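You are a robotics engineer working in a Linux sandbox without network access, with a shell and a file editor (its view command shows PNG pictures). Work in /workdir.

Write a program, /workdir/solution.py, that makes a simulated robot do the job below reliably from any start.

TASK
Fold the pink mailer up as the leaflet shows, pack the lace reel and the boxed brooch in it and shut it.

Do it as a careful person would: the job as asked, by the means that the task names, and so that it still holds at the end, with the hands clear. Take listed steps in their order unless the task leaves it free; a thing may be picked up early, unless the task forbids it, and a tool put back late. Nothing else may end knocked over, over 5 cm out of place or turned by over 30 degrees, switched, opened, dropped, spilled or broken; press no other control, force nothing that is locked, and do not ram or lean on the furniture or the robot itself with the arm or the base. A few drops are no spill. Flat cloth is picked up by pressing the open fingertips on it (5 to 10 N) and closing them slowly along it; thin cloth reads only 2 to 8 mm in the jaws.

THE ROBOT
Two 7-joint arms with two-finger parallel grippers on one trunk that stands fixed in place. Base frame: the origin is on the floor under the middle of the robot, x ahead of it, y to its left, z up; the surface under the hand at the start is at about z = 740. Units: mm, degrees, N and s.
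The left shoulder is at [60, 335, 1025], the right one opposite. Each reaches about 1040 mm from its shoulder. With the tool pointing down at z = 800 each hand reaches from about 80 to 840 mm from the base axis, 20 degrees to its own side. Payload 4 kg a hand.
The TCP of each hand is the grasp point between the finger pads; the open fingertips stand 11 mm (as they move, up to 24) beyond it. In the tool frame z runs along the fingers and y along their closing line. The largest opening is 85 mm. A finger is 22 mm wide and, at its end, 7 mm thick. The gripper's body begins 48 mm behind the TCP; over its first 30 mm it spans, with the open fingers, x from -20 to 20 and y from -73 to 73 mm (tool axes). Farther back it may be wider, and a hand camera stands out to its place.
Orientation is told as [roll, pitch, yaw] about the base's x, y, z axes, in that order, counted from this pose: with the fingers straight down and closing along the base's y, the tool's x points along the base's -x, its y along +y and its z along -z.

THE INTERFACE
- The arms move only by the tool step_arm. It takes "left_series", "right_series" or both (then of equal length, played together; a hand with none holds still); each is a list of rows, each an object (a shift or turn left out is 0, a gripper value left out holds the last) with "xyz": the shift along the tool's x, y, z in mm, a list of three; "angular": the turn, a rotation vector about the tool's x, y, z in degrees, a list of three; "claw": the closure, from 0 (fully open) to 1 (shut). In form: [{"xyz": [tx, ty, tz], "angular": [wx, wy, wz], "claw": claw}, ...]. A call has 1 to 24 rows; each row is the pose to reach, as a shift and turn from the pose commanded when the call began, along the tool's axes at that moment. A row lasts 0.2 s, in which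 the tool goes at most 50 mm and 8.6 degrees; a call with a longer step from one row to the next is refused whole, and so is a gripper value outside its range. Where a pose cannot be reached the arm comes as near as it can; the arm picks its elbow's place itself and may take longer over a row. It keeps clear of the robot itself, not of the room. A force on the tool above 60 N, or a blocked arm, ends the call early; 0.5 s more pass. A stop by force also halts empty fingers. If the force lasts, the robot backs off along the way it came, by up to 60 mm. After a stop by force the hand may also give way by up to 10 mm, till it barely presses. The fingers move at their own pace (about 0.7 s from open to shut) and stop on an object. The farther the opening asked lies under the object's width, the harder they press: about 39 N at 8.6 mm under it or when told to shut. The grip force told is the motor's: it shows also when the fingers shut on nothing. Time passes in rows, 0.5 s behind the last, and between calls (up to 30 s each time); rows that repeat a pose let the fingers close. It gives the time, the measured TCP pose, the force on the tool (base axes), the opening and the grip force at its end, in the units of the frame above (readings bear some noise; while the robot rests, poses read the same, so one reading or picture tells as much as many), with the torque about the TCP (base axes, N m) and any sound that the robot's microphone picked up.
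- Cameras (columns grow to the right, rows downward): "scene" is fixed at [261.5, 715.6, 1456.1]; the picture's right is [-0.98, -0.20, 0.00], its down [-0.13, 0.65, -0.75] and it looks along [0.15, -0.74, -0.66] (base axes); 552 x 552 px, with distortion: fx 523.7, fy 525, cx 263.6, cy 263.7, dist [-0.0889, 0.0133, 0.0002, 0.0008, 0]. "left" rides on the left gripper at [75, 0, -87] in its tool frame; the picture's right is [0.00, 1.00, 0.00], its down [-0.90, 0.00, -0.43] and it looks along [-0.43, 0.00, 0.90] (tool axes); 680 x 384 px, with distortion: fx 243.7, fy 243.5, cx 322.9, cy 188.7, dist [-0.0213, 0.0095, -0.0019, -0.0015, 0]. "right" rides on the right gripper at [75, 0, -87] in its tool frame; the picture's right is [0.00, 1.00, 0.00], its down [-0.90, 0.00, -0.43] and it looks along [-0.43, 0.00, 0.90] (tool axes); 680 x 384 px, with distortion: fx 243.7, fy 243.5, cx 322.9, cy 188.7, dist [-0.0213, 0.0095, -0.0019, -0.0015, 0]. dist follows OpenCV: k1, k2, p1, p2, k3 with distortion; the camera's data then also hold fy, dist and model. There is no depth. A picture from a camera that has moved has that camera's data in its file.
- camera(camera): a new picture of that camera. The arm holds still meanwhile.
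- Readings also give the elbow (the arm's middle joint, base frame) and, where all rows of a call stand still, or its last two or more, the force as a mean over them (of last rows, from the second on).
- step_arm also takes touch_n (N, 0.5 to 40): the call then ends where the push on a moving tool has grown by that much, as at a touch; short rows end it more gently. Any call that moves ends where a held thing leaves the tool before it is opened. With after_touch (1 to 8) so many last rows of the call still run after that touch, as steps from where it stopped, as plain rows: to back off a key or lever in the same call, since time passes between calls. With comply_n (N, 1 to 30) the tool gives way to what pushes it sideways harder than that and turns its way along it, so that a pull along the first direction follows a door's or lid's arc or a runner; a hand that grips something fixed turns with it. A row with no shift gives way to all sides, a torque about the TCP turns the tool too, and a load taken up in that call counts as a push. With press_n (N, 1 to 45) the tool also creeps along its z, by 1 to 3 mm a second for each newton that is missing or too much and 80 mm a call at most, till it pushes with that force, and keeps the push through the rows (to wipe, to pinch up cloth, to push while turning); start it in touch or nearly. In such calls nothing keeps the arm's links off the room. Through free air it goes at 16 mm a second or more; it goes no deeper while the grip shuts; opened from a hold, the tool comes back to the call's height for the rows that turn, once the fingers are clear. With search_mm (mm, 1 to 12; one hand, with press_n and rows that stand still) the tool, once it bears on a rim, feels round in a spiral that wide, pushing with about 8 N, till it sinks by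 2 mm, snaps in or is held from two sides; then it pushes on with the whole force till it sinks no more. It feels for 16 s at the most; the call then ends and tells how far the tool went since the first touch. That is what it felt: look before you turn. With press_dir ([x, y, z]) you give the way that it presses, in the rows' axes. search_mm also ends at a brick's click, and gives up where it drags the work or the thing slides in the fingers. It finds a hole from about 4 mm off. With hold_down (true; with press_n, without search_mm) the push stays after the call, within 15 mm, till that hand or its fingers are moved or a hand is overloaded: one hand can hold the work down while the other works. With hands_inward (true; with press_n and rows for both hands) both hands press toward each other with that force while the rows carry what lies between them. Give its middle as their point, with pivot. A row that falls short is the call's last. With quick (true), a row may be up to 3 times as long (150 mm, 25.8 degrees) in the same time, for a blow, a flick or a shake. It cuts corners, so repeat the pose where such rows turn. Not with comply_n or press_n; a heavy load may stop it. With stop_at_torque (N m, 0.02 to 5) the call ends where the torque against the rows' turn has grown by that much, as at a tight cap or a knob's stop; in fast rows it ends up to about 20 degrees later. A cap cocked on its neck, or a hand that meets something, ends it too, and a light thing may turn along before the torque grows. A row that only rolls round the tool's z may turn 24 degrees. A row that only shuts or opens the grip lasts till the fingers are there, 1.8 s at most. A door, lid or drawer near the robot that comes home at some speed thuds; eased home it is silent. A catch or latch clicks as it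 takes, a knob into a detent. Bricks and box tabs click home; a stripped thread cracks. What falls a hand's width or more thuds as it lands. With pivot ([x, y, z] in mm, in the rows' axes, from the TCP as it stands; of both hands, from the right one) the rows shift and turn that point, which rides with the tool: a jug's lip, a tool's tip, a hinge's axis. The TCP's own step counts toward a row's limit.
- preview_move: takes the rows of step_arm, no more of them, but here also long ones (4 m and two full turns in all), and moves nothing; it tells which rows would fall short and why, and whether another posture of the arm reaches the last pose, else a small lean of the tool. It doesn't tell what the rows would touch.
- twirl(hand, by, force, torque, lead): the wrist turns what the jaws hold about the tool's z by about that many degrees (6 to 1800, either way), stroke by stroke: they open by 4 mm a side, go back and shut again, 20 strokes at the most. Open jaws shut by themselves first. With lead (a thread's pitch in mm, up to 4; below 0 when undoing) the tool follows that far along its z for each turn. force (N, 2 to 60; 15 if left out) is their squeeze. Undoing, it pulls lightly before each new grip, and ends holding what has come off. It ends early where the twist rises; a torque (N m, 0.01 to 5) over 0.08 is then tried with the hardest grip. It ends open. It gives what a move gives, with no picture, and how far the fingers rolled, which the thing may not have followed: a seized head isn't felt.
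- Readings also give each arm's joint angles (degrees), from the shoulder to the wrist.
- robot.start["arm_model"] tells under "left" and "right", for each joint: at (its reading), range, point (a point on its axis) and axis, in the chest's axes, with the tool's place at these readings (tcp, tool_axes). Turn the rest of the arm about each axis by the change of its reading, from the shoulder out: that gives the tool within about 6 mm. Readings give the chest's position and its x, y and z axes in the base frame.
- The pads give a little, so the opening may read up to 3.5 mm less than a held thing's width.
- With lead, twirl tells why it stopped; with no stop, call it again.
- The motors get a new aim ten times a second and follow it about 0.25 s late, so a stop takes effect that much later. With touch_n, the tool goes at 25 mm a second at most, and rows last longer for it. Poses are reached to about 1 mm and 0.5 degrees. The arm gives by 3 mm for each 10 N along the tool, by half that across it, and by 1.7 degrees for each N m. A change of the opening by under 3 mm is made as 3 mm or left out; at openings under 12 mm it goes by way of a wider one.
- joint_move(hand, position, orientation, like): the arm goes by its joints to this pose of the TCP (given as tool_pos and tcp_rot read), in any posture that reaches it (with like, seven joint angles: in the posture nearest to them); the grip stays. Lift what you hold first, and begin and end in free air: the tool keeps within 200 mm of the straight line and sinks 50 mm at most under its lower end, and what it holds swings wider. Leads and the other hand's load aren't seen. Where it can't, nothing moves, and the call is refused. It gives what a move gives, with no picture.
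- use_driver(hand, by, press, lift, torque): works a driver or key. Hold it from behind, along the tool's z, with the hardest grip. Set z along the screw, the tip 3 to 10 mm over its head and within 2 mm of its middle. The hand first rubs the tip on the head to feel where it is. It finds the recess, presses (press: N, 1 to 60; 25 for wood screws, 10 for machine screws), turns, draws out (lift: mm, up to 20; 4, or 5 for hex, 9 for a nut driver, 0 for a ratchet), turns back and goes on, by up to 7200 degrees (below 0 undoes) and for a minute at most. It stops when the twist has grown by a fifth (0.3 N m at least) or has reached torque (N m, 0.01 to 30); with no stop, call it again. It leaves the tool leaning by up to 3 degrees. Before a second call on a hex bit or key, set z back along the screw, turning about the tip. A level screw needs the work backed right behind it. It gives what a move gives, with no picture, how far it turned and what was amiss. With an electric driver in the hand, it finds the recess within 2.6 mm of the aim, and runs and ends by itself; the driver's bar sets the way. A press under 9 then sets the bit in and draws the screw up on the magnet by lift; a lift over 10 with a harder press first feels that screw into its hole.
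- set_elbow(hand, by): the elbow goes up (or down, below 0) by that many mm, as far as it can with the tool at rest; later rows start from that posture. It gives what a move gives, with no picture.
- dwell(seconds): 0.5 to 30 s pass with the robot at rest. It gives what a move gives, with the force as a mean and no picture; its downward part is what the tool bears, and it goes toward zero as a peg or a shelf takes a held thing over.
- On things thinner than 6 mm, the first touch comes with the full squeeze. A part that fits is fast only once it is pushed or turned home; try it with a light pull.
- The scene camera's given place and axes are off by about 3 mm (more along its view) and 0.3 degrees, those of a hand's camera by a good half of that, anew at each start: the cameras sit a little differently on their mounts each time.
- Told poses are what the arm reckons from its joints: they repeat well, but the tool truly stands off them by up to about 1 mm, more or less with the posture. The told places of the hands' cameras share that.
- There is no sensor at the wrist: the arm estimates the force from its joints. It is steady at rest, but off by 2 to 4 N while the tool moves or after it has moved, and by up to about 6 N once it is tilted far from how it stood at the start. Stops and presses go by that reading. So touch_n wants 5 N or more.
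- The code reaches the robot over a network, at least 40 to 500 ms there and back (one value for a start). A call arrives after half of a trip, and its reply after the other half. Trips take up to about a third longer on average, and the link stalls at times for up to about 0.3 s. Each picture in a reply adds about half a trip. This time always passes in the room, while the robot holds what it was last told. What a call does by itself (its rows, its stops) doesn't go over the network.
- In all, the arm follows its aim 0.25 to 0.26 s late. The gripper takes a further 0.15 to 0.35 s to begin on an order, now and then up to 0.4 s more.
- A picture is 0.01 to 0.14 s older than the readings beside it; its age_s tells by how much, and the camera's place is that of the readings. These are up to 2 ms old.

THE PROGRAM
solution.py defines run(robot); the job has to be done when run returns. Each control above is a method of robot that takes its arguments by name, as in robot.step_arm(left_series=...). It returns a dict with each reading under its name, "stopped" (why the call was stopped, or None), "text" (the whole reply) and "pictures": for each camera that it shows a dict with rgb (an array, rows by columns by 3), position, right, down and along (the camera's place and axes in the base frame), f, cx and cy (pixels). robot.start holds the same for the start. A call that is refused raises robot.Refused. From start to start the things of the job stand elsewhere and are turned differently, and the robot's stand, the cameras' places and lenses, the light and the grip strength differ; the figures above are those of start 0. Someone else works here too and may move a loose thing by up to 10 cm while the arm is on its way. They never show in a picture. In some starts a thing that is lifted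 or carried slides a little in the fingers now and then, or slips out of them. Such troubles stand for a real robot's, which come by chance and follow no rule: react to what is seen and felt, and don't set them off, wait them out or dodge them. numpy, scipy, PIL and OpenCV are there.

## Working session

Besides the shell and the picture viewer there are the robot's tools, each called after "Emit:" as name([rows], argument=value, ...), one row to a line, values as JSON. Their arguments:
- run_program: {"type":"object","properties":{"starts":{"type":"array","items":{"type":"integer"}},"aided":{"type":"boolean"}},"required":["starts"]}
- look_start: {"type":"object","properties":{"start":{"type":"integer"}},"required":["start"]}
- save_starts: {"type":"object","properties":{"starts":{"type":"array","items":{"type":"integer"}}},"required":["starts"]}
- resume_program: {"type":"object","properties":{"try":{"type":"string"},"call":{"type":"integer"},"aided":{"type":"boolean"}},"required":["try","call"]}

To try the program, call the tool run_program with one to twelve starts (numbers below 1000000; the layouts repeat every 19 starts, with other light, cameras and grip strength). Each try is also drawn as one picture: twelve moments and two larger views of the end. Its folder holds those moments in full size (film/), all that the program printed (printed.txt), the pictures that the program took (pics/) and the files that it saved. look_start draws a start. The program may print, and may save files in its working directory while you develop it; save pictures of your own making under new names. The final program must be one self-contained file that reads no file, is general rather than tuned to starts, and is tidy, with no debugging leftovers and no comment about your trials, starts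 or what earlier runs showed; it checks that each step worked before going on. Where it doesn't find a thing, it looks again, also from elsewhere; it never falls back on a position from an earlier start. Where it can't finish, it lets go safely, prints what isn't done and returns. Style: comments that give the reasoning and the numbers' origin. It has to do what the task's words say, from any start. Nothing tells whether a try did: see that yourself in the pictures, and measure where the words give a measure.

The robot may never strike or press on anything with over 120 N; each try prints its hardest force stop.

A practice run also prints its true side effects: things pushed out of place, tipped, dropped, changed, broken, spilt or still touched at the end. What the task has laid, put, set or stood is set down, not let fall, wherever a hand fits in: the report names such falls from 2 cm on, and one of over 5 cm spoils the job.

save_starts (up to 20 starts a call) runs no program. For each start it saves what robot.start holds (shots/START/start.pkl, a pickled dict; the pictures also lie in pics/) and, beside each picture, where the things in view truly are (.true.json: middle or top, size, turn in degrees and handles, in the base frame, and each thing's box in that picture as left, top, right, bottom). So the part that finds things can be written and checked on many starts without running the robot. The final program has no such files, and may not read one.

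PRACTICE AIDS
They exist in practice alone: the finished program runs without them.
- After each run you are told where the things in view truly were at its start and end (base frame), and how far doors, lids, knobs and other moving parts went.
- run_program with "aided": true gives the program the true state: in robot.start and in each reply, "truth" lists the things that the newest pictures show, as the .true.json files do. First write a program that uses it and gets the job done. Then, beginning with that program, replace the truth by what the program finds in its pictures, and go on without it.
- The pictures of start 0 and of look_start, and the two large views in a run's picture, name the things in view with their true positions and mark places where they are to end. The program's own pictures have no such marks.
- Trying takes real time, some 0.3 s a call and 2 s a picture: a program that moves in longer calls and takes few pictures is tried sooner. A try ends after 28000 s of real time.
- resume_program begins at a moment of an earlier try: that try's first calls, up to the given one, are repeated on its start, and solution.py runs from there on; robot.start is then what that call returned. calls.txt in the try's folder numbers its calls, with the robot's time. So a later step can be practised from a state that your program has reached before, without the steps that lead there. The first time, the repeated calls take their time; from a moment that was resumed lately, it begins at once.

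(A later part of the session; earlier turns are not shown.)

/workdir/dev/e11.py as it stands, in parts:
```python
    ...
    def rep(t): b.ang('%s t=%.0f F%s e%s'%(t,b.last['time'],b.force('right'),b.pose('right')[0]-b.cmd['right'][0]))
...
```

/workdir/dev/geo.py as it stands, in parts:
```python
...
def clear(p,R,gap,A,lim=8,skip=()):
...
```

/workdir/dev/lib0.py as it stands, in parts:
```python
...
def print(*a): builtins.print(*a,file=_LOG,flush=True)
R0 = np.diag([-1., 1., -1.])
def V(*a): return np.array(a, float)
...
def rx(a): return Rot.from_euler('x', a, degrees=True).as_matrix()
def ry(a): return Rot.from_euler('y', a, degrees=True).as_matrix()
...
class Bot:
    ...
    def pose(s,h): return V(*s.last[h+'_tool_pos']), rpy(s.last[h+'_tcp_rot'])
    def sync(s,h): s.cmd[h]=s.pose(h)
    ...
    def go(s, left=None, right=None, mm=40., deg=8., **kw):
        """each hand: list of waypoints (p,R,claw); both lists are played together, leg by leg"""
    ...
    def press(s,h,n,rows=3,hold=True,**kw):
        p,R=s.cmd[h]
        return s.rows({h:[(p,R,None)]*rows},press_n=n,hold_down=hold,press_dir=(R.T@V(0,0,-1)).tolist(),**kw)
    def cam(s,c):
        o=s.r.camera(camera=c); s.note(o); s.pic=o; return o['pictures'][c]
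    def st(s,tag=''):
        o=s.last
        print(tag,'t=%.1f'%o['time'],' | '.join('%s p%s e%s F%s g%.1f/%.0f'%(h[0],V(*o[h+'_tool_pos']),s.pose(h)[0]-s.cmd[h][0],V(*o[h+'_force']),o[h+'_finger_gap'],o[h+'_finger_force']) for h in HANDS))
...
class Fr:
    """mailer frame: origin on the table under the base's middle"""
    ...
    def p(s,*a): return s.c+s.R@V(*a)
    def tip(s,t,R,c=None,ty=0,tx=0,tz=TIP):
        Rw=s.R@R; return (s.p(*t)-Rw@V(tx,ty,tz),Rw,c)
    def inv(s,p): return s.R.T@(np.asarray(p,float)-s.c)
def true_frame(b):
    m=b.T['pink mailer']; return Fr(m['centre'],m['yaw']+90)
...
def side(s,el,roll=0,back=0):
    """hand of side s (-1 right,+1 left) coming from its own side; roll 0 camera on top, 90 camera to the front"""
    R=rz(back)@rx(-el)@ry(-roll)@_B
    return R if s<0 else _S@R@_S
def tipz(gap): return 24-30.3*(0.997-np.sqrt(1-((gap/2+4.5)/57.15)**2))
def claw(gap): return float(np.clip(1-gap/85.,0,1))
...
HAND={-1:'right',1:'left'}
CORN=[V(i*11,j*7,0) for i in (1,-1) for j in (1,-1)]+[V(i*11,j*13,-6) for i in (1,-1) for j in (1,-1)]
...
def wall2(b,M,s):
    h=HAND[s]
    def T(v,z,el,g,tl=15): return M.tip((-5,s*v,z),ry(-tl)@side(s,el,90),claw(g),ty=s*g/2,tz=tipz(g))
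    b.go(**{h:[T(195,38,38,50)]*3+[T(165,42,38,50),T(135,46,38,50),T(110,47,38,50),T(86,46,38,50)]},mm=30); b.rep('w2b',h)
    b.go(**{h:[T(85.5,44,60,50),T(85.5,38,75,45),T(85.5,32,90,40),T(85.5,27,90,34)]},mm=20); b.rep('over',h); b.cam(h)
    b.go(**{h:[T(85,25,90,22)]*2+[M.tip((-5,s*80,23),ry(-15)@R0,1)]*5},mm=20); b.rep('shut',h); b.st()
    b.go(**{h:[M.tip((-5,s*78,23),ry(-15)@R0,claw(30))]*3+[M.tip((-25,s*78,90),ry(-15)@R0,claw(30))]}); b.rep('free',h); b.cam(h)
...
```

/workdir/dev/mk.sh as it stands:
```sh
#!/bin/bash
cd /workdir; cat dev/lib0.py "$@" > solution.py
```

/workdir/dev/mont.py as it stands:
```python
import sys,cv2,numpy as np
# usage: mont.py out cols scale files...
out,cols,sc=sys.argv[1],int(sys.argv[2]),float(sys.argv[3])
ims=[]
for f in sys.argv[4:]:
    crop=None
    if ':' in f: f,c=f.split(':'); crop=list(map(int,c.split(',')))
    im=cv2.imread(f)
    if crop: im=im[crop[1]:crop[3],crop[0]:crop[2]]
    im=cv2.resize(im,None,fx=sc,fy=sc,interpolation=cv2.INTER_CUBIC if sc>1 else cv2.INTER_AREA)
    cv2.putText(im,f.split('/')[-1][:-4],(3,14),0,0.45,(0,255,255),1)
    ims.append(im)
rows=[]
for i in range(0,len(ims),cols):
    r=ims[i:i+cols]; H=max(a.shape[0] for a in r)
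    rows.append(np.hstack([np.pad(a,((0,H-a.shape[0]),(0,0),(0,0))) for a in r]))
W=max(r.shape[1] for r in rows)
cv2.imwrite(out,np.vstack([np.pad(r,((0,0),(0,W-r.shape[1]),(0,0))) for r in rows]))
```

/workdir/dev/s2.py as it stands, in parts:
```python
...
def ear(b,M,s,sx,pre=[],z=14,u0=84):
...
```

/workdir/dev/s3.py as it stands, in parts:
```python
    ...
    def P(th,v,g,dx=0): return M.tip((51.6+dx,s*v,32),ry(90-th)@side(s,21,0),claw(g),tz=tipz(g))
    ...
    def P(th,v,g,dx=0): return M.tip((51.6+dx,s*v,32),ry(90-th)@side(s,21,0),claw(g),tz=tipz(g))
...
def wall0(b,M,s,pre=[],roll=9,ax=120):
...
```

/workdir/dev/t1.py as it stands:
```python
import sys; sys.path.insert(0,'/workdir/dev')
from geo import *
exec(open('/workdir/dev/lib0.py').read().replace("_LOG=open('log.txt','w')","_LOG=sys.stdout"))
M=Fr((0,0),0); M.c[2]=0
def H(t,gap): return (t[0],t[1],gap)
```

Emit:
resume_program(try="045_start0", call=56, aided=true)

```text
start 0: the program ran to its end; ended at 119 s after 5 calls; force stops 0; side effects: mailer back is still touched; mailer right back ear is still touched; picture: runs/046_start0/film.png
truly, at the start (base frame, mm): pink mailer middle [376.0, -24.0, 741.0], turned -91.0 degrees; lace reel middle [366.0, 316.0, 749.0], turned -76.0 degrees; pink mailer inside top [380.0, -24.0, 743.0], turned -91.0 degrees; boxed brooch middle [427.0, -339.0, 749.0], turned 124.0 degrees; pink mailer right back ear middle [455.0, -128.0, 741.0], turned to 0.0 degrees (shut 90.0, open 0.0); pink mailer right inner wall middle [373.0, -208.0, 741.0], turned to -0.0 degrees (shut 90.0, open 0.0); pink mailer right lid wing middle [538.0, -122.0, 741.0], turned to 0.0 degrees (shut 90.0, open 0.0); pink mailer right wall top middle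 [373.0, -174.0, 741.0], turned to -0.0 degrees (shut 90.0, open 0.0); pink mailer left inner wall middle [379.0, 160.0, 741.0], turned to -0.0 degrees (shut 90.0, open 0.0); pink mailer left wall top middle [378.0, 126.0, 741.0], turned to -0.0 degrees (shut 90.0, open 0.0); pink mailer left back ear middle [459.0, 77.0, 741.0], turned to 0.0 degrees (shut 90.0, open 0.0); pink mailer left outer wall middle [378.0, 91.0, 741.0], turned to -0.0 degrees (shut 90.0, open 0.0); pink mailer right outer wall middle [374.0, -139.0, 741.0], turned to -0.0 degrees (shut 90.0, open 0.0); pink mailer left lid wing middle [542.0, 68.0, 741.0], turned to 0.0 degrees (shut 90.0, open 0.0); pink mailer left front ear middle [296.0, 80.0, 741.0], turned to -0.0 degrees (shut 90.0, open 0.0); pink mailer back wall middle [459.0, -26.0, 741.0], turned to -0.0 degrees (shut 90.0, open 0.0)
truly, at the end (base frame, mm): pink mailer middle [430.0, -19.0, 742.0], turned -90.0 degrees; lace reel middle [366.0, 316.0, 749.0], turned -76.0 degrees; pink mailer inside top [434.0, -19.0, 743.0], turned -90.0 degrees; boxed brooch middle [427.0, -339.0, 749.0], turned 124.0 degrees; pink mailer right back ear middle [482.0, -121.0, 771.0], turned to -0.2 degrees (shut 90.0, open 0.0); pink mailer left wall top middle [430.0, 61.0, 804.0], turned to 94.7 degrees (shut 90.0, open 0.0); pink mailer left lid wing middle [482.0, 76.0, 854.0], turned to 0.3 degrees (shut 90.0, open 0.0); pink mailer right outer wall middle [430.0, -134.0, 742.0], turned to 0.8 degrees (shut 90.0, open 0.0); pink mailer left inner wall middle [430.0, 58.0, 773.0], turned to 84.6 degrees (shut 90.0, open 0.0); pink mailer left outer wall middle [430.0, 65.0, 773.0], turned to 89.6 degrees (shut 90.0, open 0.0); pink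 mailer right lid wing middle [482.0, -114.0, 854.0], turned to 0.1 degrees (shut 90.0, open 0.0); pink mailer left front ear middle [401.0, 61.0, 772.0], turned to 89.4 degrees (shut 90.0, open 0.0); pink mailer left back ear middle [459.0, 61.0, 772.0], turned to 89.4 degrees (shut 90.0, open 0.0); pink mailer right wall top middle [430.0, -169.0, 742.0], turned to 1.2 degrees (shut 90.0, open 0.0); pink mailer back wall middle [482.0, -19.0, 773.0], turned to 89.9 degrees (shut 90.0, open 0.0); pink mailer lid middle [482.0, -19.0, 855.0], turned to 0.5 degrees (shut 90.0, open 0.0)
truly, parts that move: pink mailer right back ear turns from 90 (shut) to 0 (open) degrees: 0 at the start, -0.2 to 1 on the way, -0.2 at the end; pink mailer right inner wall turns from 90 (shut) to 0 (open) degrees: -0 at the start, -0 to 1.9 on the way, 1.3 at the end; pink mailer right lid wing turns from 90 (shut) to 0 (open) degrees: 0 at the start, 0 to 0.1 on the way, 0.1 at the end; pink mailer right wall top turns from 90 (shut) to 0 (open) degrees: -0 at the start, -0 to 3.6 on the way, 1.2 at the end; pink mailer left inner wall turns from 90 (shut) to 0 (open) degrees: -0 at the start, -0 to 110.2 on the way, 84.6 at the end; pink mailer left wall top turns from 90 (shut) to 0 (open) degrees: -0 at the start, -0 to 98.4 on the way, 94.7 at the end; pink mailer left back ear turns from 90 (shut) to 0 (open) degrees: 0 at the start, 0 to 90 on the way, 89.4 at the end; pink mailer left outer wall turns from 90 (shut) to 0 (open) degrees: -0 at the start, -0 to 90.4 on the way, 89.6 at the end
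```

```bash
cd /workdir; cat runs/046_start0/log.txt | cut -c1-400
```

```text
time: 112.6
left_tool_pos: [424.9, 54.0, 835.9]
left_tcp_rot: [0.1, -15.0, -0.3]
left_force: [-1.8, -0.1, 0.2]
left_ft_torque: [0.06, -0.23, 0.07]
left_finger_gap: 0.0
left_finger_force: 29.7
left_joint angles: [-0.1, 61.3, -79.5, 112.0, 80.8, 75.3, 70.8]
left_elbow: [426.1, 341.1, 1233.1]
right_tool_pos: [482.7, -109.5, 779.7]
right_tcp_rot: [-0.5, 69.7, -90.4]
right_force: [-0.2, 1.1, 20.9]
right_still pressing with: 20
right_ft_torque: [-0.74, 0.02, -0.21]
right_finger_gap: 3.1
right_finger_force: 34.0
right_joint angles: [-45.7, 88.3, -58.4, 104.5, -7.6, 28.9, 117.5]
right_elbow: [347.9, -637.0, 1043.1]
left joints allow a turn about the tool's z of: [100.0, -360.0]
chest position: [-0.4, 0.0, 1024.9]
chest axes: [[1.0, 0.0, 0.0003], [0.0, 1.0, -0.0001], [-0.0003, 0.0001, 1.0]]
dict_keys(['stopped', 'text', 'time', 'left_tool_pos', 'left_tcp_rot', 'left_force', 'left_ft_torque', 'left_finger_gap', 'left_finger_force', 'left_joint angles', 'left_elbow', 'right_tool_pos', 'right_tcp_rot', 'right_force', 'right_still pressing with', 'right_ft_torque', 'right_finger_gap', 'right_finger_force', 'right_joint angles', 'right_elbow', "left joints allow a turn about the tool's z 
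  SOUND heard click
  TEXT ['heard: click']
press t=114 F[-0.6 -2.6  4.9] e[0. 0. 0.] [431.0, -20.0, 741.0] -90.0 0 bw=90 fw=86 lbe=89 lfe=89 liw=98 low=90 lwt=81 row=1 rwt=1
-637.0, 1043.1]
left joints allow a turn about the tool's z of: [100.0, -360.0]
chest position: [-0.4, -0.1, 1024.9]
chest axes: [[1.0, 0.0, 0.0003], [0.0, 1.0, 0.0], [-0.0003, 0.0, 1.0]]
heard: click
press t=116 F[ 0.6 -5.3  7.4] e[0. 0. 0.] [431.0, -20.0, 741.0] -90.0 0 bw=90 fw=86 lbe=89 lfe=89 liw=98 low=90 lwt=81 row=1 rwt=1
47.9, -635.9, 1042.9]
left joints allow a turn about the tool's z of: [100.0, -360.0]
chest position: [-0.4, -0.2, 1024.9]
chest axes: [[1.0, 0.0, 0.0003], [0.0, 1.0, 0.0001], [-0.0003, -0.0001, 1.0]]
press t=118 F[-1.  -2.  21.4] e[0. 0. 0.] [431.0, -20.0, 741.0] -90.0 0 bw=90 fw=86 lbe=89 lfe=89 liw=85 low=90 lwt=95 row=1 rwt=1
47.9, -635.9, 1042.9]
left joints allow a turn about the tool's z of: [100.0, -250.0]
chest position: [-0.6, -0.2, 1024.9]
chest axes: [[1.0, 0.0, 0.0006], [0.0, 1.0, 0.0001], [-0.0006, -0.0001, 1.0]]
up t=119 F[-0.7 -0.7 -0.2] e[0. 0. 0.] [430.0, -19.0, 742.0] -90.0 0 bw=90 fw=86 lbe=89 lfe=89 liw=85 low=90 lwt=95 row=1 rwt=1
```

```bash
cd /workdir
tail -3 runs/046_start0/calls.txt; cat >> dev/s3.py <<'E'
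def wall3(b,M,s):
    h=HAND[s]; R=ry(-15)@R0
    b.go(**{h:[M.tip((-10,s*78,95),R,1)]*2+[M.tip((0,s*74,71),R,1)]})
    b.press(h,14,rows=8,hold=False); b.rep('press',h); b.lift(h)
def pinch_front(b,M,s,other=None):
    RP=side(s,60,0); P=lambda z,g,v=40: M.tip((-52.5,s*v,z),RP,claw(g)); h=HAND[s]
    b.go(**{h:[M.tip((-30,s*75,125),side(s,70,45),claw(35)),P(80,35,64),P(38,35)]}); b.go(**{h:[P(38,0)]*5}); b.press(h,20); b.rep('hold',h)
def unpinch_back(b,M,s):
    h=HAND[s]; P=lambda v,g,z=34: M.tip((54,s*v,z),side(s,21,0),claw(g))
    b.sync(h); b.go(**{h:[(None,None,claw(30))]*4+[P(150,30,40)]}); b.rep('released',h); b.sync(h)
E
cat > dev/e27.py <<'E'
def run(robot):
    b=Bot(robot); M=true_frame(b); pinch_front(b,M,1); unpinch_back(b,M,-1); M=true_frame(b)
    ear(b,M,-1,1); ear(b,M,-1,-1,u0=112)
    wall0(b,M,-1,[M.tip((-22,-240,50),side(-1,33,0),1)],ax=83,roll=10); M=true_frame(b); wall2(b,M,-1); wall3(b,M,-1)
E
dev/mk.sh dev/s2.py dev/s3.py dev/e27.py
```

```text
59 116.1 s step_arm
60 117.7 s step_arm
61 118.8 s step_arm
```

Emit:
resume_program(try="046_start0", call=61, aided=true)

```text
start 0: the program ran to its end; ended at 181 s after 31 calls; force stops 0; side effects: mailer front is still touched; picture: runs/047_start0/film.png
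truly, at the start (base frame, mm): pink mailer middle [376.0, -24.0, 741.0], turned -91.0 degrees; lace reel middle [366.0, 316.0, 749.0], turned -76.0 degrees; pink mailer inside top [380.0, -24.0, 743.0], turned -91.0 degrees; boxed brooch middle [427.0, -339.0, 749.0], turned 124.0 degrees; pink mailer right back ear middle [455.0, -128.0, 741.0], turned to 0.0 degrees (shut 90.0, open 0.0); pink mailer right inner wall middle [373.0, -208.0, 741.0], turned to -0.0 degrees (shut 90.0, open 0.0); pink mailer right lid wing middle [538.0, -122.0, 741.0], turned to 0.0 degrees (shut 90.0, open 0.0); pink mailer right wall top middle [373.0, -174.0, 741.0], turned to -0.0 degrees (shut 90.0, open 0.0); pink mailer left inner wall middle [379.0, 160.0, 741.0], turned to -0.0 degrees (shut 90.0, open 0.0); pink mailer left wall top middle [378.0, 126.0, 741.0], turned to -0.0 degrees (shut 90.0, open 0.0); pink mailer left back ear middle [459.0, 77.0, 741.0], turned to 0.0 degrees (shut 90.0, open 0.0); pink mailer left outer wall middle [378.0, 91.0, 741.0], turned to -0.0 degrees (shut 90.0, open 0.0); pink mailer right outer wall middle [374.0, -139.0, 741.0], turned to -0.0 degrees (shut 90.0, open 0.0); pink mailer left lid wing middle [542.0, 68.0, 741.0], turned to 0.0 degrees (shut 90.0, open 0.0); pink mailer left front ear middle [296.0, 80.0, 741.0], turned to -0.0 degrees (shut 90.0, open 0.0); pink mailer back wall middle [459.0, -26.0, 741.0], turned to -0.0 degrees (shut 90.0, open 0.0)
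truly, at the end (base frame, mm): pink mailer middle [429.0, -23.0, 742.0], turned -90.0 degrees; lace reel middle [366.0, 316.0, 749.0], turned -76.0 degrees; pink mailer inside top [433.0, -23.0, 743.0], turned -90.0 degrees; boxed brooch middle [427.0, -339.0, 749.0], turned 124.0 degrees; pink mailer left front ear middle [401.0, 57.0, 772.0], turned to 89.4 degrees (shut 90.0, open 0.0); pink mailer right wall top middle [428.0, -104.0, 804.0], turned to 94.8 degrees (shut 90.0, open 0.0); pink mailer front wall middle [377.0, -23.0, 773.0], turned to 89.7 degrees (shut 90.0, open 0.0); pink mailer left wall top middle [430.0, 57.0, 804.0], turned to 94.6 degrees (shut 90.0, open 0.0); pink mailer left inner wall middle [430.0, 53.0, 773.0], turned to 84.8 degrees (shut 90.0, open 0.0); pink mailer right lid wing middle [481.0, -119.0, 854.0], turned to 0.1 degrees (shut 90.0, open 0.0); pink mailer left outer wall middle [430.0, 60.0, 773.0], turned to 89.6 degrees (shut 90.0, open 0.0); pink mailer right inner wall middle [429.0, -100.0, 773.0], turned to 84.6 degrees (shut 90.0, open 0.0); pink mailer right outer wall middle [428.0, -107.0, 773.0], turned to 89.6 degrees (shut 90.0, open 0.0); pink mailer right front ear middle [400.0, -103.0, 772.0], turned to 89.4 degrees (shut 90.0, open 0.0); pink mailer right back ear middle [458.0, -104.0, 772.0], turned to 89.4 degrees (shut 90.0, open 0.0); pink mailer lid middle [482.0, -24.0, 855.0], turned to 0.5 degrees (shut 90.0, open 0.0)
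truly, parts that move: pink mailer right back ear turns from 90 (shut) to 0 (open) degrees: 0 at the start, -0.2 to 162.8 on the way, 89.4 at the end; pink mailer right inner wall turns from 90 (shut) to 0 (open) degrees: -0 at the start, -0 to 110 on the way, 84.6 at the end; pink mailer right lid wing turns from 90 (shut) to 0 (open) degrees: 0 at the start, 0 to 0.1 on the way, 0.1 at the end; pink mailer right wall top turns from 90 (shut) to 0 (open) degrees: -0 at the start, -0 to 99.4 on the way, 94.8 at the end; pink mailer left inner wall turns from 90 (shut) to 0 (open) degrees: -0 at the start, -0 to 101 on the way, 84.8 at the end; pink mailer left wall top turns from 90 (shut) to 0 (open) degrees: -0 at the start, -0 to 94.7 on the way, 94.6 at the end; pink mailer left back ear turns from 90 (shut) to 0 (open) degrees: 0 at the start, 0 to 89.4 on the way, 89.4 at the end; pink mailer left outer wall turns from 90 (shut) to 0 (open) degrees: -0 at the start, -0 to 89.7 on the way, 89.6 at the end
```

```bash
cd /workdir; dev/L; python dev/mont.py v/a.png 2 0.9 $(ls runs/047_start0/pics/*.png | tail -4)
```

```text
/workdir/runs/047_start0
hold t=127 F[ 0.   6.6 20.7] e[0. 0. 0.] [430.0, -19.0, 741.0] -90.0 0 bw=90 fw=90 lfe=89 liw=85 low=90 lwt=95 rfe=-42 riw=1 row=1 rwt=1
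released t=130 F[-1.2  3.9  3.5] e[ 1.  -1.8 -7. ] [430.0, -19.0, 742.0] -90.0 0 bw=90 fw=90 lfe=89 liw=85 low=90 lwt=95 rfe=-42 riw=1 row=1 rwt=1
35 t=132 F[1.3 1.1 2.9] e[0.3 0.2 0.7] [429.0, -20.0, 742.0] -90.0 0 bw=90 fw=90 lfe=89 liw=85 low=90 lwt=95 rbe=30 rfe=-42 riw=1 row=1 rwt=1
in t=134 F[-2.9  1.   2. ] e[-0.5  0.4  0.3] [429.0, -20.0, 742.0] -90.0 0 bw=89 fw=90 lfe=89 liw=85 low=90 lwt=95 rbe=163 rfe=-42 riw=1 row=1 rwt=1
out t=137 F[-0.6  1.1  3.7] e[-0.1 -0.7 -0.2] [429.0, -20.0, 742.0] -90.0 0 bw=89 fw=90 lfe=89 liw=85 low=90 lwt=95 rbe=85 rfe=-42 riw=1 row=1 rwt=1
35 t=139 F[ 2.8 -7.6  5.6] e[ 5.3 -5.1  0.1] [430.0, -18.0, 742.0] -90.0 1 bw=89 fw=90 lfe=90 liw=85 low=90 lwt=95 rbe=85 rfe=31 riw=1 row=1 rwt=1
in t=142 F[0.3 2.6 3.5] e[ 0.   0.5 -0.2] [430.0, -18.0, 742.0] -90.0 1 bw=89 fw=90 lfe=89 liw=85 low=90 lwt=95 rbe=96 rfe=161 riw=1 row=1 rwt=1
out t=144 F[-2.2  4.7  3. ] e[ 0.  -0.2  0.1] [430.0, -19.0, 742.0] -90.0 0 bw=89 fw=90 lfe=89 liw=85 low=90 lwt=95 rbe=85 rfe=84 riw=1 row=1 rwt=1
rolled t=146 F[-0.5  1.6  3.6] e[-0.1 -0.2 -1. ] [428.0, -16.0, 755.0] -90.0 9 bw=89 fw=90 lfe=89 liw=85 low=90 lwt=95 rbe=85 rfe=84 riw=1 row=-1
under t=147 F[-0.9  0.   3.5] e[ 0.3  0.4 -0.5] [428.0, -16.0, 755.0] -90.0 9 bw=89 fw=90 lfe=89 liw=85 low=90 lwt=95 rbe=85 rfe=84 riw=1 row=-1
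down t=151 F[-0.7  0.   3.8] e[ 0.1 -0.2 -0.1] [429.0, -20.0, 742.0] -90.0 0 bw=89 fw=90 lfe=89 liw=85 low=90 lwt=95 rbe=85 rfe=84 riw=5 row=10 rwt=6
25 t=152 F[-0.8  1.4  2.4] e[-0.2 -0.2 -0.1] [429.0, -20.0, 742.0] -90.0 0 bw=89 fw=90 lfe=89 liw=85 low=90 lwt=95 rbe=85 rfe=84 riw=7 row=20 rwt=8
55 t=154 F[-2.4  1.3  2.5] e[ 0.7 -0.8 -0.5] [429.0, -20.0, 742.0] -90.0 0 bw=89 fw=90 lfe=90 liw=85 low=90 lwt=95 rbe=86 rfe=86 riw=6 row=53 rwt=6
85 t=156 F[-0.9  1.4  2.6] e[ 0.2 -0.7 -0.4] [429.0, -20.0, 742.0] -90.0 0 bw=89 fw=90 lfe=89 liw=85 low=90 lwt=95 rbe=89 rfe=89 riw=5 row=84 rwt=6
112 t=158 F[-0.6 -1.3  5.5] e[ 0.7 -1.7  0.8] [429.0, -20.0, 742.0] -90.0 0 bw=89 fw=90 lfe=89 liw=85 low=90 lwt=95 rbe=90 rfe=90 riw=10 row=90 rwt=50
125 t=159 F[-1.1  1.1  3.7] e[0.1 0.1 0.2] [429.0, -20.0, 742.0] -90.0 0 bw=89 fw=90 lfe=89 liw=85 low=90 lwt=95 rbe=90 rfe=90 riw=9 row=90 rwt=89
rest t=162 F[-0.6  1.4  3.1] e[ 0.2 -0.5 -1. ] [429.0, -21.0, 742.0] -90.0 0 bw=89 fw=90 lbe=89 lfe=89 liw=85 low=90 lwt=95 rbe=90 rfe=86 riw=2 row=47 rwt=45
w2b t=168 F[0.5 0.5 4.2] e[-0.6 -0.5 -0.2] [429.0, -21.0, 742.0] -90.0 0 bw=89 fw=90 lbe=89 lfe=89 liw=85 low=90 lwt=95 rbe=89 rfe=89 riw=3 row=89 rwt=61
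over t=170 F[-1.1 -1.2  4.3] e[0.4 0.8 2.5] [429.0, -21.0, 742.0] -90.0 0 bw=89 fw=90 lbe=89 lfe=89 liw=85 low=90 lwt=95 rbe=90 rfe=90 riw=47 row=90 rwt=99
shut t=173 F[-1.2 -0.9  8.4] e[ 0.  -2.4  2.7] [429.0, -23.0, 742.0] -90.0 0 bw=89 fw=90 lbe=89 lfe=89 liw=85 low=90 lwt=95 rbe=90 rfe=90 riw=110 row=90 rwt=70
 t=173.0 l p[378.8  29.5 798.2] e[ 0.5 -3.1 -0.6] F[ 0.6  1.7 20.8] g2.9/34 | r p[ 417.8 -103.4  788.9] e[ 0.  -2.4  2.7] F[-1.2 -0.9  8.4] g9.1/39
free t=176 F[-1.6  0.   1.8] e[-0.1  0.2 -0.1] [429.0, -23.0, 742.0] -90.0 0 bw=89 fw=90 lbe=89 lfe=89 liw=85 low=90 lwt=95 rbe=90 rfe=90 riw=102 row=90 rwt=78
  SOUND heard click
  TEXT ['heard: click']
press t=180 F[-1.9  1.8 12.5] e[0. 0. 0.] [429.0, -23.0, 741.0] -90.0 0 bw=89 fw=90 lbe=89 lfe=89 liw=85 low=90 lwt=95 rbe=89 rfe=89 riw=85 row=90 rwt=95
```

View /workdir/v/a.png

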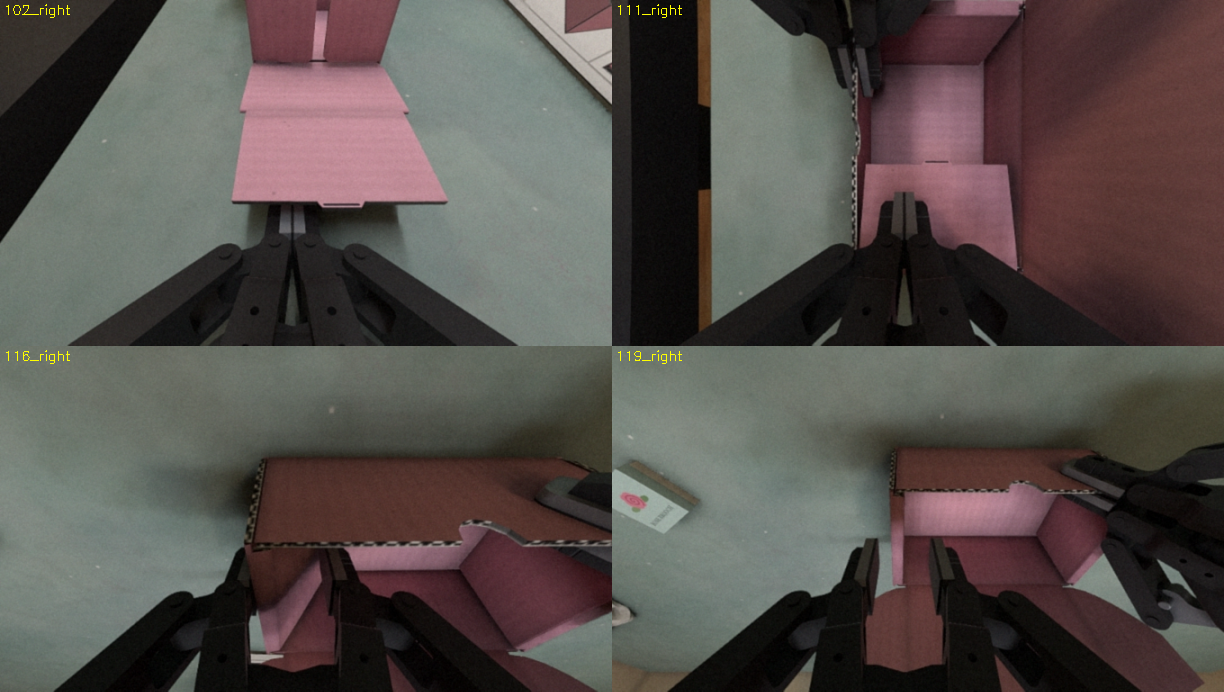

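```bash
cd /workdir; tail -2 runs/047_start0/calls.txt; cat > dev/q.py <<'E'
exec(open('/workdir/dev/t1.py').read())
exec(open('/workdir/dev/s2.py').read())
A=dict(fw=90,bw=90,lbe=90,rbe=90,lfe=90,rfe=90,low=90,row=90,lwt=90,rwt=90,liw=90,riw=90)
def placed(s,cx,cy,lean,off,phi,gap,h=6):
    R=ry(-lean)@R0; tip=V(off,0,h+11*np.sin(np.radians(lean))*.5)   # in item frame, origin bottom centre
    Q=rx(s*phi); e=V(0,-s*27,0)
    t=V(cx,cy,3.3)+e+Q@(tip-e)
    return M.tip(t,Q@R,None,tz=tipz(54))
for phi in (10,14,18):
  for lean in (12,16):
    t=placed(1,18,31,lean,0,phi,60); print('reel',phi,lean,clear(t[0],t[1],60,A,lim=9,skip=('base',)))
for phi in (10,14,18):
  for lean in (0,5):
    t=placed(-1,-6,-29,lean,-11,phi,60); print('br',phi,lean,clear(t[0],t[1],60,A,lim=9,skip=('base',)))
print('lid pinch')
for el in (0,10,20):
  for z in (100,115):
    t=M.tip((51.6,-52,z),side(-1,el,0),0); print(el,z,clear(t[0],t[1],3,A,lim=9,skip=('l',)))
print('wing pinch + rotate')
c=V(51.6,0,63.2)
for el in (5,15):
 for z in (115,):
  for lam in (0,30,45,55):
    Q=ry(-lam); t=M.tip(c+Q@(V(50.2,48,z)-c),Q@side(1,el,0),0); print(el,z,lam,clear(t[0],t[1],6,dict(A,l=lam,tf=100,llw=179),lim=9,skip=('l','llw')),'|',clear(t[0],t[1],26,dict(A,l=lam,tf=100,llw=179),lim=9,skip=('l','llw')),t[0]-309.5*t[1][:,2])
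E
python dev/q.py
```

```text
91 180.2 s step_arm
92 181.3 s step_arm
reel 10 12 pad-table 7, pad-lbe 8, pad-liw 4, link-lbe 8, link-low -1, link-lwt -1, link-liw -1, block-l -1, block-tf 7
reel 10 16 pad-table 7, pad-lbe 7, pad-liw 4, link-lfe 9, link-low -1, link-lwt -1, link-liw -1, block-l 7
reel 14 12 pad-table 7, pad-liw 6, link-low 5, link-lwt 2, link-liw 2, block-l -1, block-tf 7
reel 14 16 pad-table 6, pad-liw 6, link-low 4, link-lwt 1, link-liw 1, block-l 7
reel 18 12 pad-table 6, pad-liw 8, link-lwt 9, link-liw 9, block-l -1, block-tf 7
reel 18 16 pad-table 6, pad-liw 8, link-lwt 7, link-liw 7, block-l 7
br 10 0 pad-table 9, pad-riw 6, link-rfe 4, link-row 2, link-rwt -0, link-riw -0
br 10 5 pad-table 8, pad-riw 6, link-rfe 3, link-row 1, link-rwt -1, link-riw -0
br 14 0 pad-table 8, pad-riw 8, link-rwt 6, link-riw 6
br 14 5 pad-table 7, pad-riw 8, link-fw 9, link-row 8, link-rwt 5, link-riw 5
br 18 0 pad-table 7
br 18 5 pad-table 7, link-fw 9
lid pinch
0 100 pad-rlw 0, link-rlw 4, palm-rlw -1
0 115 pad-rlw 0, link-rlw 4, palm-rlw -1
10 100 pad-rlw 0, link-rlw 4, palm-rlw -1
10 115 pad-rlw 0, link-rlw 4, palm-rlw -1
20 100 pad-rlw 0, link-rlw 4, palm-rlw -1
20 115 pad-rlw 0, link-rlw 4, palm-rlw -1
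wing pinch + rotate
5 115 0  |  [ 50.2 380.2 144.1]
5 115 30  |  [ 10.  380.2 132.5]
5 115 45 link-low 6, link-lwt 6 | pad-low 9, pad-lwt 9, pad-liw 9, link-low 6, link-lwt 6 [ -6.6 380.2 119.4]
5 115 55 pad-low 8, pad-lwt 8, pad-liw 8, link-low 4, link-lwt 4 | pad-low 0, pad-lwt -0, pad-liw -0, link-low 4, link-lwt 4 [-15.4 380.2 108.4]
15 115 0  |  [ 50.2 370.1 201.3]
15 115 30  |  [-18.7 370.1 182.1]
15 115 45  | link-low 8, link-lwt 8 [-47.1 370.1 159.9]
15 115 55 link-low 6, link-lwt 6 | pad-low 3, pad-lwt 2, pad-liw 2, link-lfe 8, link-low 3, link-lwt 3 [-62.3 370.1 141.3]
```

```bash
cd /workdir; cat > dev/s4.py <<'E'
def pack(b,M,s,c,yaw,cx,cy,lean,off,phi=17):
    h=HAND[s]; R=ry(-lean)@R0; tip=V(off,0,5+11*np.sin(np.radians(lean))); I=Fr(c,yaw); tz=tipz(54)
    G=lambda z,g: I.tip(tip+V(0,0,z),R,claw(g),tz=tz)
    b.go(**{h:[G(110,80),G(40,80)]}); b.cam(h)
    b.go(**{h:[G(0,80)]}); b.go(**{h:[G(0,44)]*5}); b.st('grip'); b.carry=1
    def P(z,ph,g=44,dx=0,dy=0):
        Q=rx(s*ph); e=V(0,-s*27,0); return M.tip(V(cx+dx,s*(cy+dy),3.3+z)+e+Q@(tip-e),Q@R,claw(g),tz=tz)
    b.go(**{h:[G(80,44),P(75,phi,dx=-12,dy=-15),P(40,phi,dy=-8),P(12,phi),P(0,phi)]}); b.st('down'); b.cam(h); b.carry=0
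    b.go(**{h:[P(0,phi,62)]*4}); b.go(**{h:[P(20,phi,62),P(50,phi,62,0,-8),P(110,phi,62,-20,-8)]}); b.cam(h)
    for n in ('lace reel','boxed brooch'):
        t=b.T[n]; print(n,M.inv(t['centre']),t.get('yaw'),t.get('tilt'))
def touch(M,P,n,R):
    """shut tip with its nearest corner at P on a face of outward normal n"""
    c=min((R@k for k in CORN),key=lambda c:c@n)
    return P-c
def pinch_lid(b,M,s=-1):
    h=HAND[s]; P=lambda v,g: M.tip((52.4,s*v,115),side(s,10,0),claw(g))
    b.go(**{h:[M.tip((20,s*150,170),side(s,50,45),claw(36)),P(150,36),P(59,36)]}); b.go(**{h:[P(59,0)]*5}); b.press(h,15); b.rep('lid held',h); b.st()
def tuck(b,M,s=1):
    h=HAND[s]
    def P(t,r=40,gap=1.4):
        R=ry(-np.interp(t,[60,150],[0,10]))@R0; a=np.radians(t); u=V(-np.sin(a),0,np.cos(a)); n=V(np.cos(a),0,np.sin(a))
        q=touch(M,V(52.4,0,162.6)+r*u+gap*n,n,R); q[1]=s*24
        return M.tip(q,R,1)
    b.go(**{h:[M.tip((0,s*24,245),R0,1),M.tip((78,s*24,235),R0,1),P(-8,34)]+[P(t,r) for t,r in ((15,36),(40,38),(65,38),(88,36))]},mm=30); b.rep('t88',h)
    b.go(**{h:[P(t,r) for t,r in ((95,24),(115,30),(135,34),(155,36),(172,38),(184,38))]},mm=20); b.rep('t180',h); b.dw(3); b.rep('held',h)
    b.go(**{h:[P(t,r) for t,r in ((160,38),(135,36),(110,32),(92,28))]+[M.tip((15,s*60,200),R0,1)]},mm=30); b.rep('out',h)
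def wing(b,M,s,top,pre=[],hold=0):
    h=HAND[s]; R=side(s,10,0,-16)
    def P(a,r):
        a=np.radians(a); u=V(-np.sin(a),s*np.cos(a),0); n=V(np.cos(a),s*np.sin(a),0)
        q=touch(M,V(52.4,s*72,0)+r*u+1.4*n,n,R); q[2]=118
        return M.tip(q,R,1)
    Q=lambda u,v,z=118: M.tip((u,s*v,z),R,1)
    b.go(**{h:pre+[Q(84,150),Q(82,112)]+[P(a,r) for a,r in ((10,44),(35,43))]},mm=30); b.rep('35',h)
    T=[(a,r) for a,r in ((60,41),(85,38),(110,37),(130,36),(150,35),(165,35)) if a<top]+[(top,35)]
    b.go(**{h:[P(a,r) for a,r in T]},mm=30); b.rep('in',h)
    if hold: b.dw(hold)
    b.go(**{h:[P(a,r) for a,r in T[::-1] if a>=100]+[Q(18,100),Q(18,140)]},mm=30); b.rep('out',h)
def pinch_wing(b,M,s=1):
    h=HAND[s]; P=lambda x,v,g: M.tip((x,s*v,119),side(s,12,0),claw(g),tz=tipz(g))
    b.go(**{h:[P(38,135,50)]*3+[P(38,90,50),P(38,48,50)]},mm=20); b.rep('in',h)
    b.go(**{h:[P(43,46,36),P(48,45,20)]+[P(51,45,0)]*5}); b.rep('wing held',h); b.st(); b.press(h,15)
def unpinch_lid(b,M,s=-1):
    h=HAND[s]; b.sync(h); b.go(**{h:[(None,None,claw(30))]*4+[M.tip((52.4,s*150,120),side(s,10,0),claw(30))]}); b.sync(h)
def close1(b,M,s=1,lam=55):
    h=HAND[s]; o=HAND[-s]; p,R=b.pose(h); b.cmd[h]=(p,R); c=M.p(52.4,0,63.2); p=p+V(0,0,5)
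    def L(a,g=0,dy=0): Q=M.R@ry(-a)@M.R.T; return (c+Q@(p-V(0,0,5)-c)+V(0,0,5)+M.R@V(0,s*dy,0),Q@R,claw(g))
    def P(t,gap=1.4,r=80):
        a=np.radians(t); u=V(-np.sin(a),0,np.cos(a)); n=V(np.cos(a),0,np.sin(a))
        q=touch(M,V(52.4,0,63.2)+r*u+gap*n,n,R0); q[1]=-s*12
        return M.tip(q,R0,1)
    b.go(**{h:[L(a) for a in (8,20,35,lam)],o:[M.tip((30,-s*150,190),side(-s,50,45),1),M.tip((30,-s*90,220),R0,1)]},deg=6); b.rep('rot',h)
    b.go(**{o:[P(lam,30),P(lam,2)]}); b.rep('take',o); b.cam(o)
    b.sync(h); b.go(**{h:[(None,None,claw(22))]*4+[(b.cmd[h][0]+M.R@V(0,s*90,14),None,claw(22))]},mm=20); b.rep('free',o); b.cam(h)
    for t in (60,65,72,82,91):
        b.go(**{o:P(t)},mm=10); b.rep('c%d'%t,o)
    b.press(o,10,rows=6,hold=False); b.rep('pressed',o); b.lift(o,V(0,0,60)); b.rep('up',o); b.dw(10); b.rep('later',o); b.cam(o)
E
cat > dev/e28.py <<'E'
def run(robot):
    b=Bot(robot); M=true_frame(b); b.sync('left')
    b.go(left=[(None,None,claw(35))]*3+[M.tip((-52,66,90),side(1,60,0),claw(35)),M.tip((-40,150,130),side(1,75,45),claw(60))],right=M.tip((-20,-200,150),R0,0)); b.sync('left'); b.cam('scene'); b.cam('right'); b.cam('left')
    t=b.T['lace reel']; pack(b,M,1,t['centre'],0,18,29,17,0)
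    b.go(left=M.tip((-20,220,150),R0,1))
    t=b.T['boxed brooch']; pack(b,M,-1,t['centre'],(t['yaw']+45)%90-45,-4,28,0,-11)
    b.cam('right'); M=true_frame(b); pinch_lid(b,M); M=true_frame(b); tuck(b,M); wing(b,M,1,140,[M.tip((40,150,190),side(1,50,45),1)]); pinch_wing(b,M); unpinch_lid(b,M); wing(b,M,-1,172,hold=1); close1(b,M)
E
dev/mk.sh dev/s2.py dev/s3.py dev/s4.py dev/e28.py
```

```text
(no output)
```

Emit:
resume_program(try="047_start0", call=92, aided=true)

```text
start 0: the program crashed; ended at 190 s after 5 calls; force stops 0; side effects: none; picture: runs/048_start0/film.png
truly, at the start (base frame, mm): pink mailer middle [376.0, -24.0, 741.0], turned -91.0 degrees; lace reel middle [366.0, 316.0, 749.0], turned -76.0 degrees; pink mailer inside top [380.0, -24.0, 743.0], turned -91.0 degrees; boxed brooch middle [427.0, -339.0, 749.0], turned 124.0 degrees; pink mailer right back ear middle [455.0, -128.0, 741.0], turned to 0.0 degrees (shut 90.0, open 0.0); pink mailer right inner wall middle [373.0, -208.0, 741.0], turned to -0.0 degrees (shut 90.0, open 0.0); pink mailer right lid wing middle [538.0, -122.0, 741.0], turned to 0.0 degrees (shut 90.0, open 0.0); pink mailer right wall top middle [373.0, -174.0, 741.0], turned to -0.0 degrees (shut 90.0, open 0.0); pink mailer left inner wall middle [379.0, 160.0, 741.0], turned to -0.0 degrees (shut 90.0, open 0.0); pink mailer left wall top middle [378.0, 126.0, 741.0], turned to -0.0 degrees (shut 90.0, open 0.0); pink mailer left back ear middle [459.0, 77.0, 741.0], turned to 0.0 degrees (shut 90.0, open 0.0); pink mailer left outer wall middle [378.0, 91.0, 741.0], turned to -0.0 degrees (shut 90.0, open 0.0); pink mailer right outer wall middle [374.0, -139.0, 741.0], turned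 to -0.0 degrees (shut 90.0, open 0.0); pink mailer left lid wing middle [542.0, 68.0, 741.0], turned to 0.0 degrees (shut 90.0, open 0.0); pink mailer left front ear middle [296.0, 80.0, 741.0], turned to -0.0 degrees (shut 90.0, open 0.0); pink mailer back wall middle [459.0, -26.0, 741.0], turned to -0.0 degrees (shut 90.0, open 0.0)
truly, at the end (base frame, mm): pink mailer middle [431.0, -13.0, 742.0], turned -89.0 degrees; lace reel middle [366.0, 316.0, 749.0], turned -76.0 degrees; pink mailer inside top [435.0, -13.0, 743.0], turned -89.0 degrees; boxed brooch middle [427.0, -339.0, 749.0], turned 124.0 degrees; pink mailer right lid wing middle [486.0, -107.0, 854.0], turned to 0.1 degrees (shut 90.0, open 0.0); pink mailer right wall top middle [433.0, -94.0, 804.0], turned to 94.8 degrees (shut 90.0, open 0.0); pink mailer right outer wall middle [433.0, -97.0, 773.0], turned to 89.6 degrees (shut 90.0, open 0.0); pink mailer right inner wall middle [433.0, -90.0, 773.0], turned to 84.6 degrees (shut 90.0, open 0.0); pink mailer right back ear middle [463.0, -93.0, 772.0], turned to 89.4 degrees (shut 90.0, open 0.0); pink mailer tuck flap middle [484.0, -12.0, 932.0], turned to -0.0 degrees (shut 90.0, open 0.0); pink mailer lid middle [484.0, -12.0, 854.0], turned to 0.5 degrees (shut 90.0, open 0.0); pink mailer front wall middle [380.0, -15.0, 773.0], turned to 89.8 degrees (shut 90.0, open 0.0); pink mailer left wall top middle [429.0, 67.0, 804.0], turned to 95.0 degrees (shut 90.0, open 0.0); pink mailer left outer wall middle [429.0, 70.0, 773.0], turned to 89.6 degrees (shut 90.0, open 0.0); pink mailer left lid wing middle [481.0, 83.0, 854.0], turned to 0.3 degrees (shut 90.0, open 0.0); pink mailer back wall middle [483.0, -12.0, 773.0], turned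 to 89.2 degrees (shut 90.0, open 0.0)
truly, parts that move: pink mailer right back ear turns from 90 (shut) to 0 (open) degrees: 0 at the start, -0.2 to 162.8 on the way, 89.4 at the end; pink mailer right inner wall turns from 90 (shut) to 0 (open) degrees: -0 at the start, -0 to 110 on the way, 84.6 at the end; pink mailer right lid wing turns from 90 (shut) to 0 (open) degrees: 0 at the start, 0 to 0.1 on the way, 0.1 at the end; pink mailer right wall top turns from 90 (shut) to 0 (open) degrees: -0 at the start, -0 to 99.4 on the way, 94.8 at the end; pink mailer left inner wall turns from 90 (shut) to 0 (open) degrees: -0 at the start, -0 to 84.8 on the way, 84.7 at the end; pink mailer left wall top turns from 90 (shut) to 0 (open) degrees: -0 at the start, -0 to 95 on the way, 95 at the end; pink mailer left back ear turns from 90 (shut) to 0 (open) degrees: 0 at the start, 0 to 89.4 on the way, 89.4 at the end; pink mailer left outer wall turns from 90 (shut) to 0 (open) degrees: -0 at the start, -0 to 89.6 on the way, 89.6 at the end
Traceback (most recent call last):
  File "solution.py", line 394, in run
    t=b.T['lace reel']; pack(b,M,1,t['centre'],0,18,29,17,0)
                        ~~~~^^^^^^^^^^^^^^^^^^^^^^^^^^^^^^^^
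  File "solution.py", line 336, in pack
    b.go(**{h:[G(110,80),G(40,80)]}); b.cam(h)
    ~~~~^^^^^^^^^^^^^^^^^^^^^^^^^^^^
  File "solution.py", line 78, in go
    return s.rows(out,**kw)
           ~~~~~~^^^^^^^^^^
  File "solution.py", line 61, in rows
    if np.linalg.norm(e)>20: print('  OFF',h,e,s.last['text'][:300],s.last[h+'_joint angles']); raise RuntimeError('off')
                                                                                                ^^^^^^^^^^^^^^^^^^^^^^^^^
RuntimeError: off
```

```bash
cd /workdir; dev/L | sed -e 's/ l[bf]e=\(89\|90\)//g; s/ r[bf]e=\(89\|90\)//g; s/ [lr]iw=85//g; s/ [lr]ow=90//g; s/ [lr]wt=95//g'; python dev/mont.py v/a.png 3 0.62 $(ls runs/048_start0/pics/*.png | tail -12)
```

```text
/workdir/runs/048_start0
  NEAR left 225
  OFF left [ 1.1  0.3 21.2] time: 189.8
left_tool_pos: [361.5, 316.3, 827.7]
left_tcp_rot: [0.1, -17.1, -0.2]
left_force: [-0.4, 0.3, 2.2]
left_ft_torque: [-0.24, -0.07, 0.14]
left_finger_gap: 80.1
left_finger_force: 0.0
left_joint angles: [-48.7, 52.8, -86.3, 145.3, 89.1, 59.6, 80.4]
left_elbow: [270.0, 586.1, 1284.0]
left ha [-48.7, 52.8, -86.3, 145.3, 89.1, 59.6, 80.4]
```

View /workdir/v/a.png

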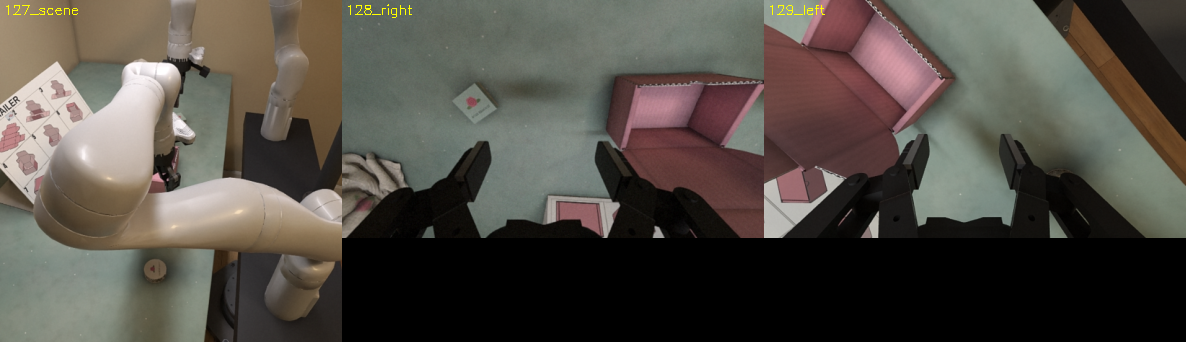

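```bash
cd /workdir; cat > dev/e28.py <<'E'
def run(robot):
    b=Bot(robot); M=true_frame(b); b.sync('left'); b.go(left=(None,None,claw(35)))
    b.go(left=[M.tip((-52,66,90),side(1,60,0),claw(35)),M.tip((-40,150,130),side(1,75,0),claw(60))],right=M.tip((-20,-200,150),R0,0)); b.sync('left'); M=true_frame(b)
    t=b.T['lace reel']; pack(b,M,1,t['centre'],75,18,29,17,0)
    b.go(left=M.tip((-20,220,150),R0,1))
    t=b.T['boxed brooch']; pack(b,M,-1,t['centre'],(t['yaw']+45)%90-45,-4,28,0,-11)
    b.cam('right'); M=true_frame(b); pinch_lid(b,M); M=true_frame(b); tuck(b,M); wing(b,M,1,140,[M.tip((40,150,190),side(1,50,45),1)]); pinch_wing(b,M); unpinch_lid(b,M); wing(b,M,-1,172,hold=1); close1(b,M)
E
python - <<'E'
s=open('dev/s4.py').read()
s=s.replace("b.sync(h); b.go(**{h:[(None,None,claw(30))]*4+[M.tip((52.4,s*150,120),side(s,10,0),claw(30))]})","b.sync(h); b.go(**{h:(None,None,claw(30))}); b.go(**{h:[M.tip((52.4,s*150,120),side(s,10,0),claw(30))]})")
s=s.replace("b.go(**{h:[(None,None,claw(22))]*4+[(b.cmd[h][0]+M.R@V(0,s*90,14),None,claw(22))]},mm=20)","b.go(**{h:(None,None,claw(22))}); b.go(**{h:[(b.cmd[h][0]+M.R@V(0,s*90,14),None,claw(22))]},mm=20)")
open('dev/s4.py','w').write(s)
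E
cat > dev/LL <<'E'
#!/bin/bash
/workdir/dev/L | sed -e 's/ [lr][bf]e=\(89\|90\)//g; s/ [lr]iw=8[45]//g; s/ [lr]ow=90//g; s/ [lr]wt=9[45]//g'
E
chmod +x dev/LL; dev/mk.sh dev/s2.py dev/s3.py dev/s4.py dev/e28.py
```

```text
(no output)
```

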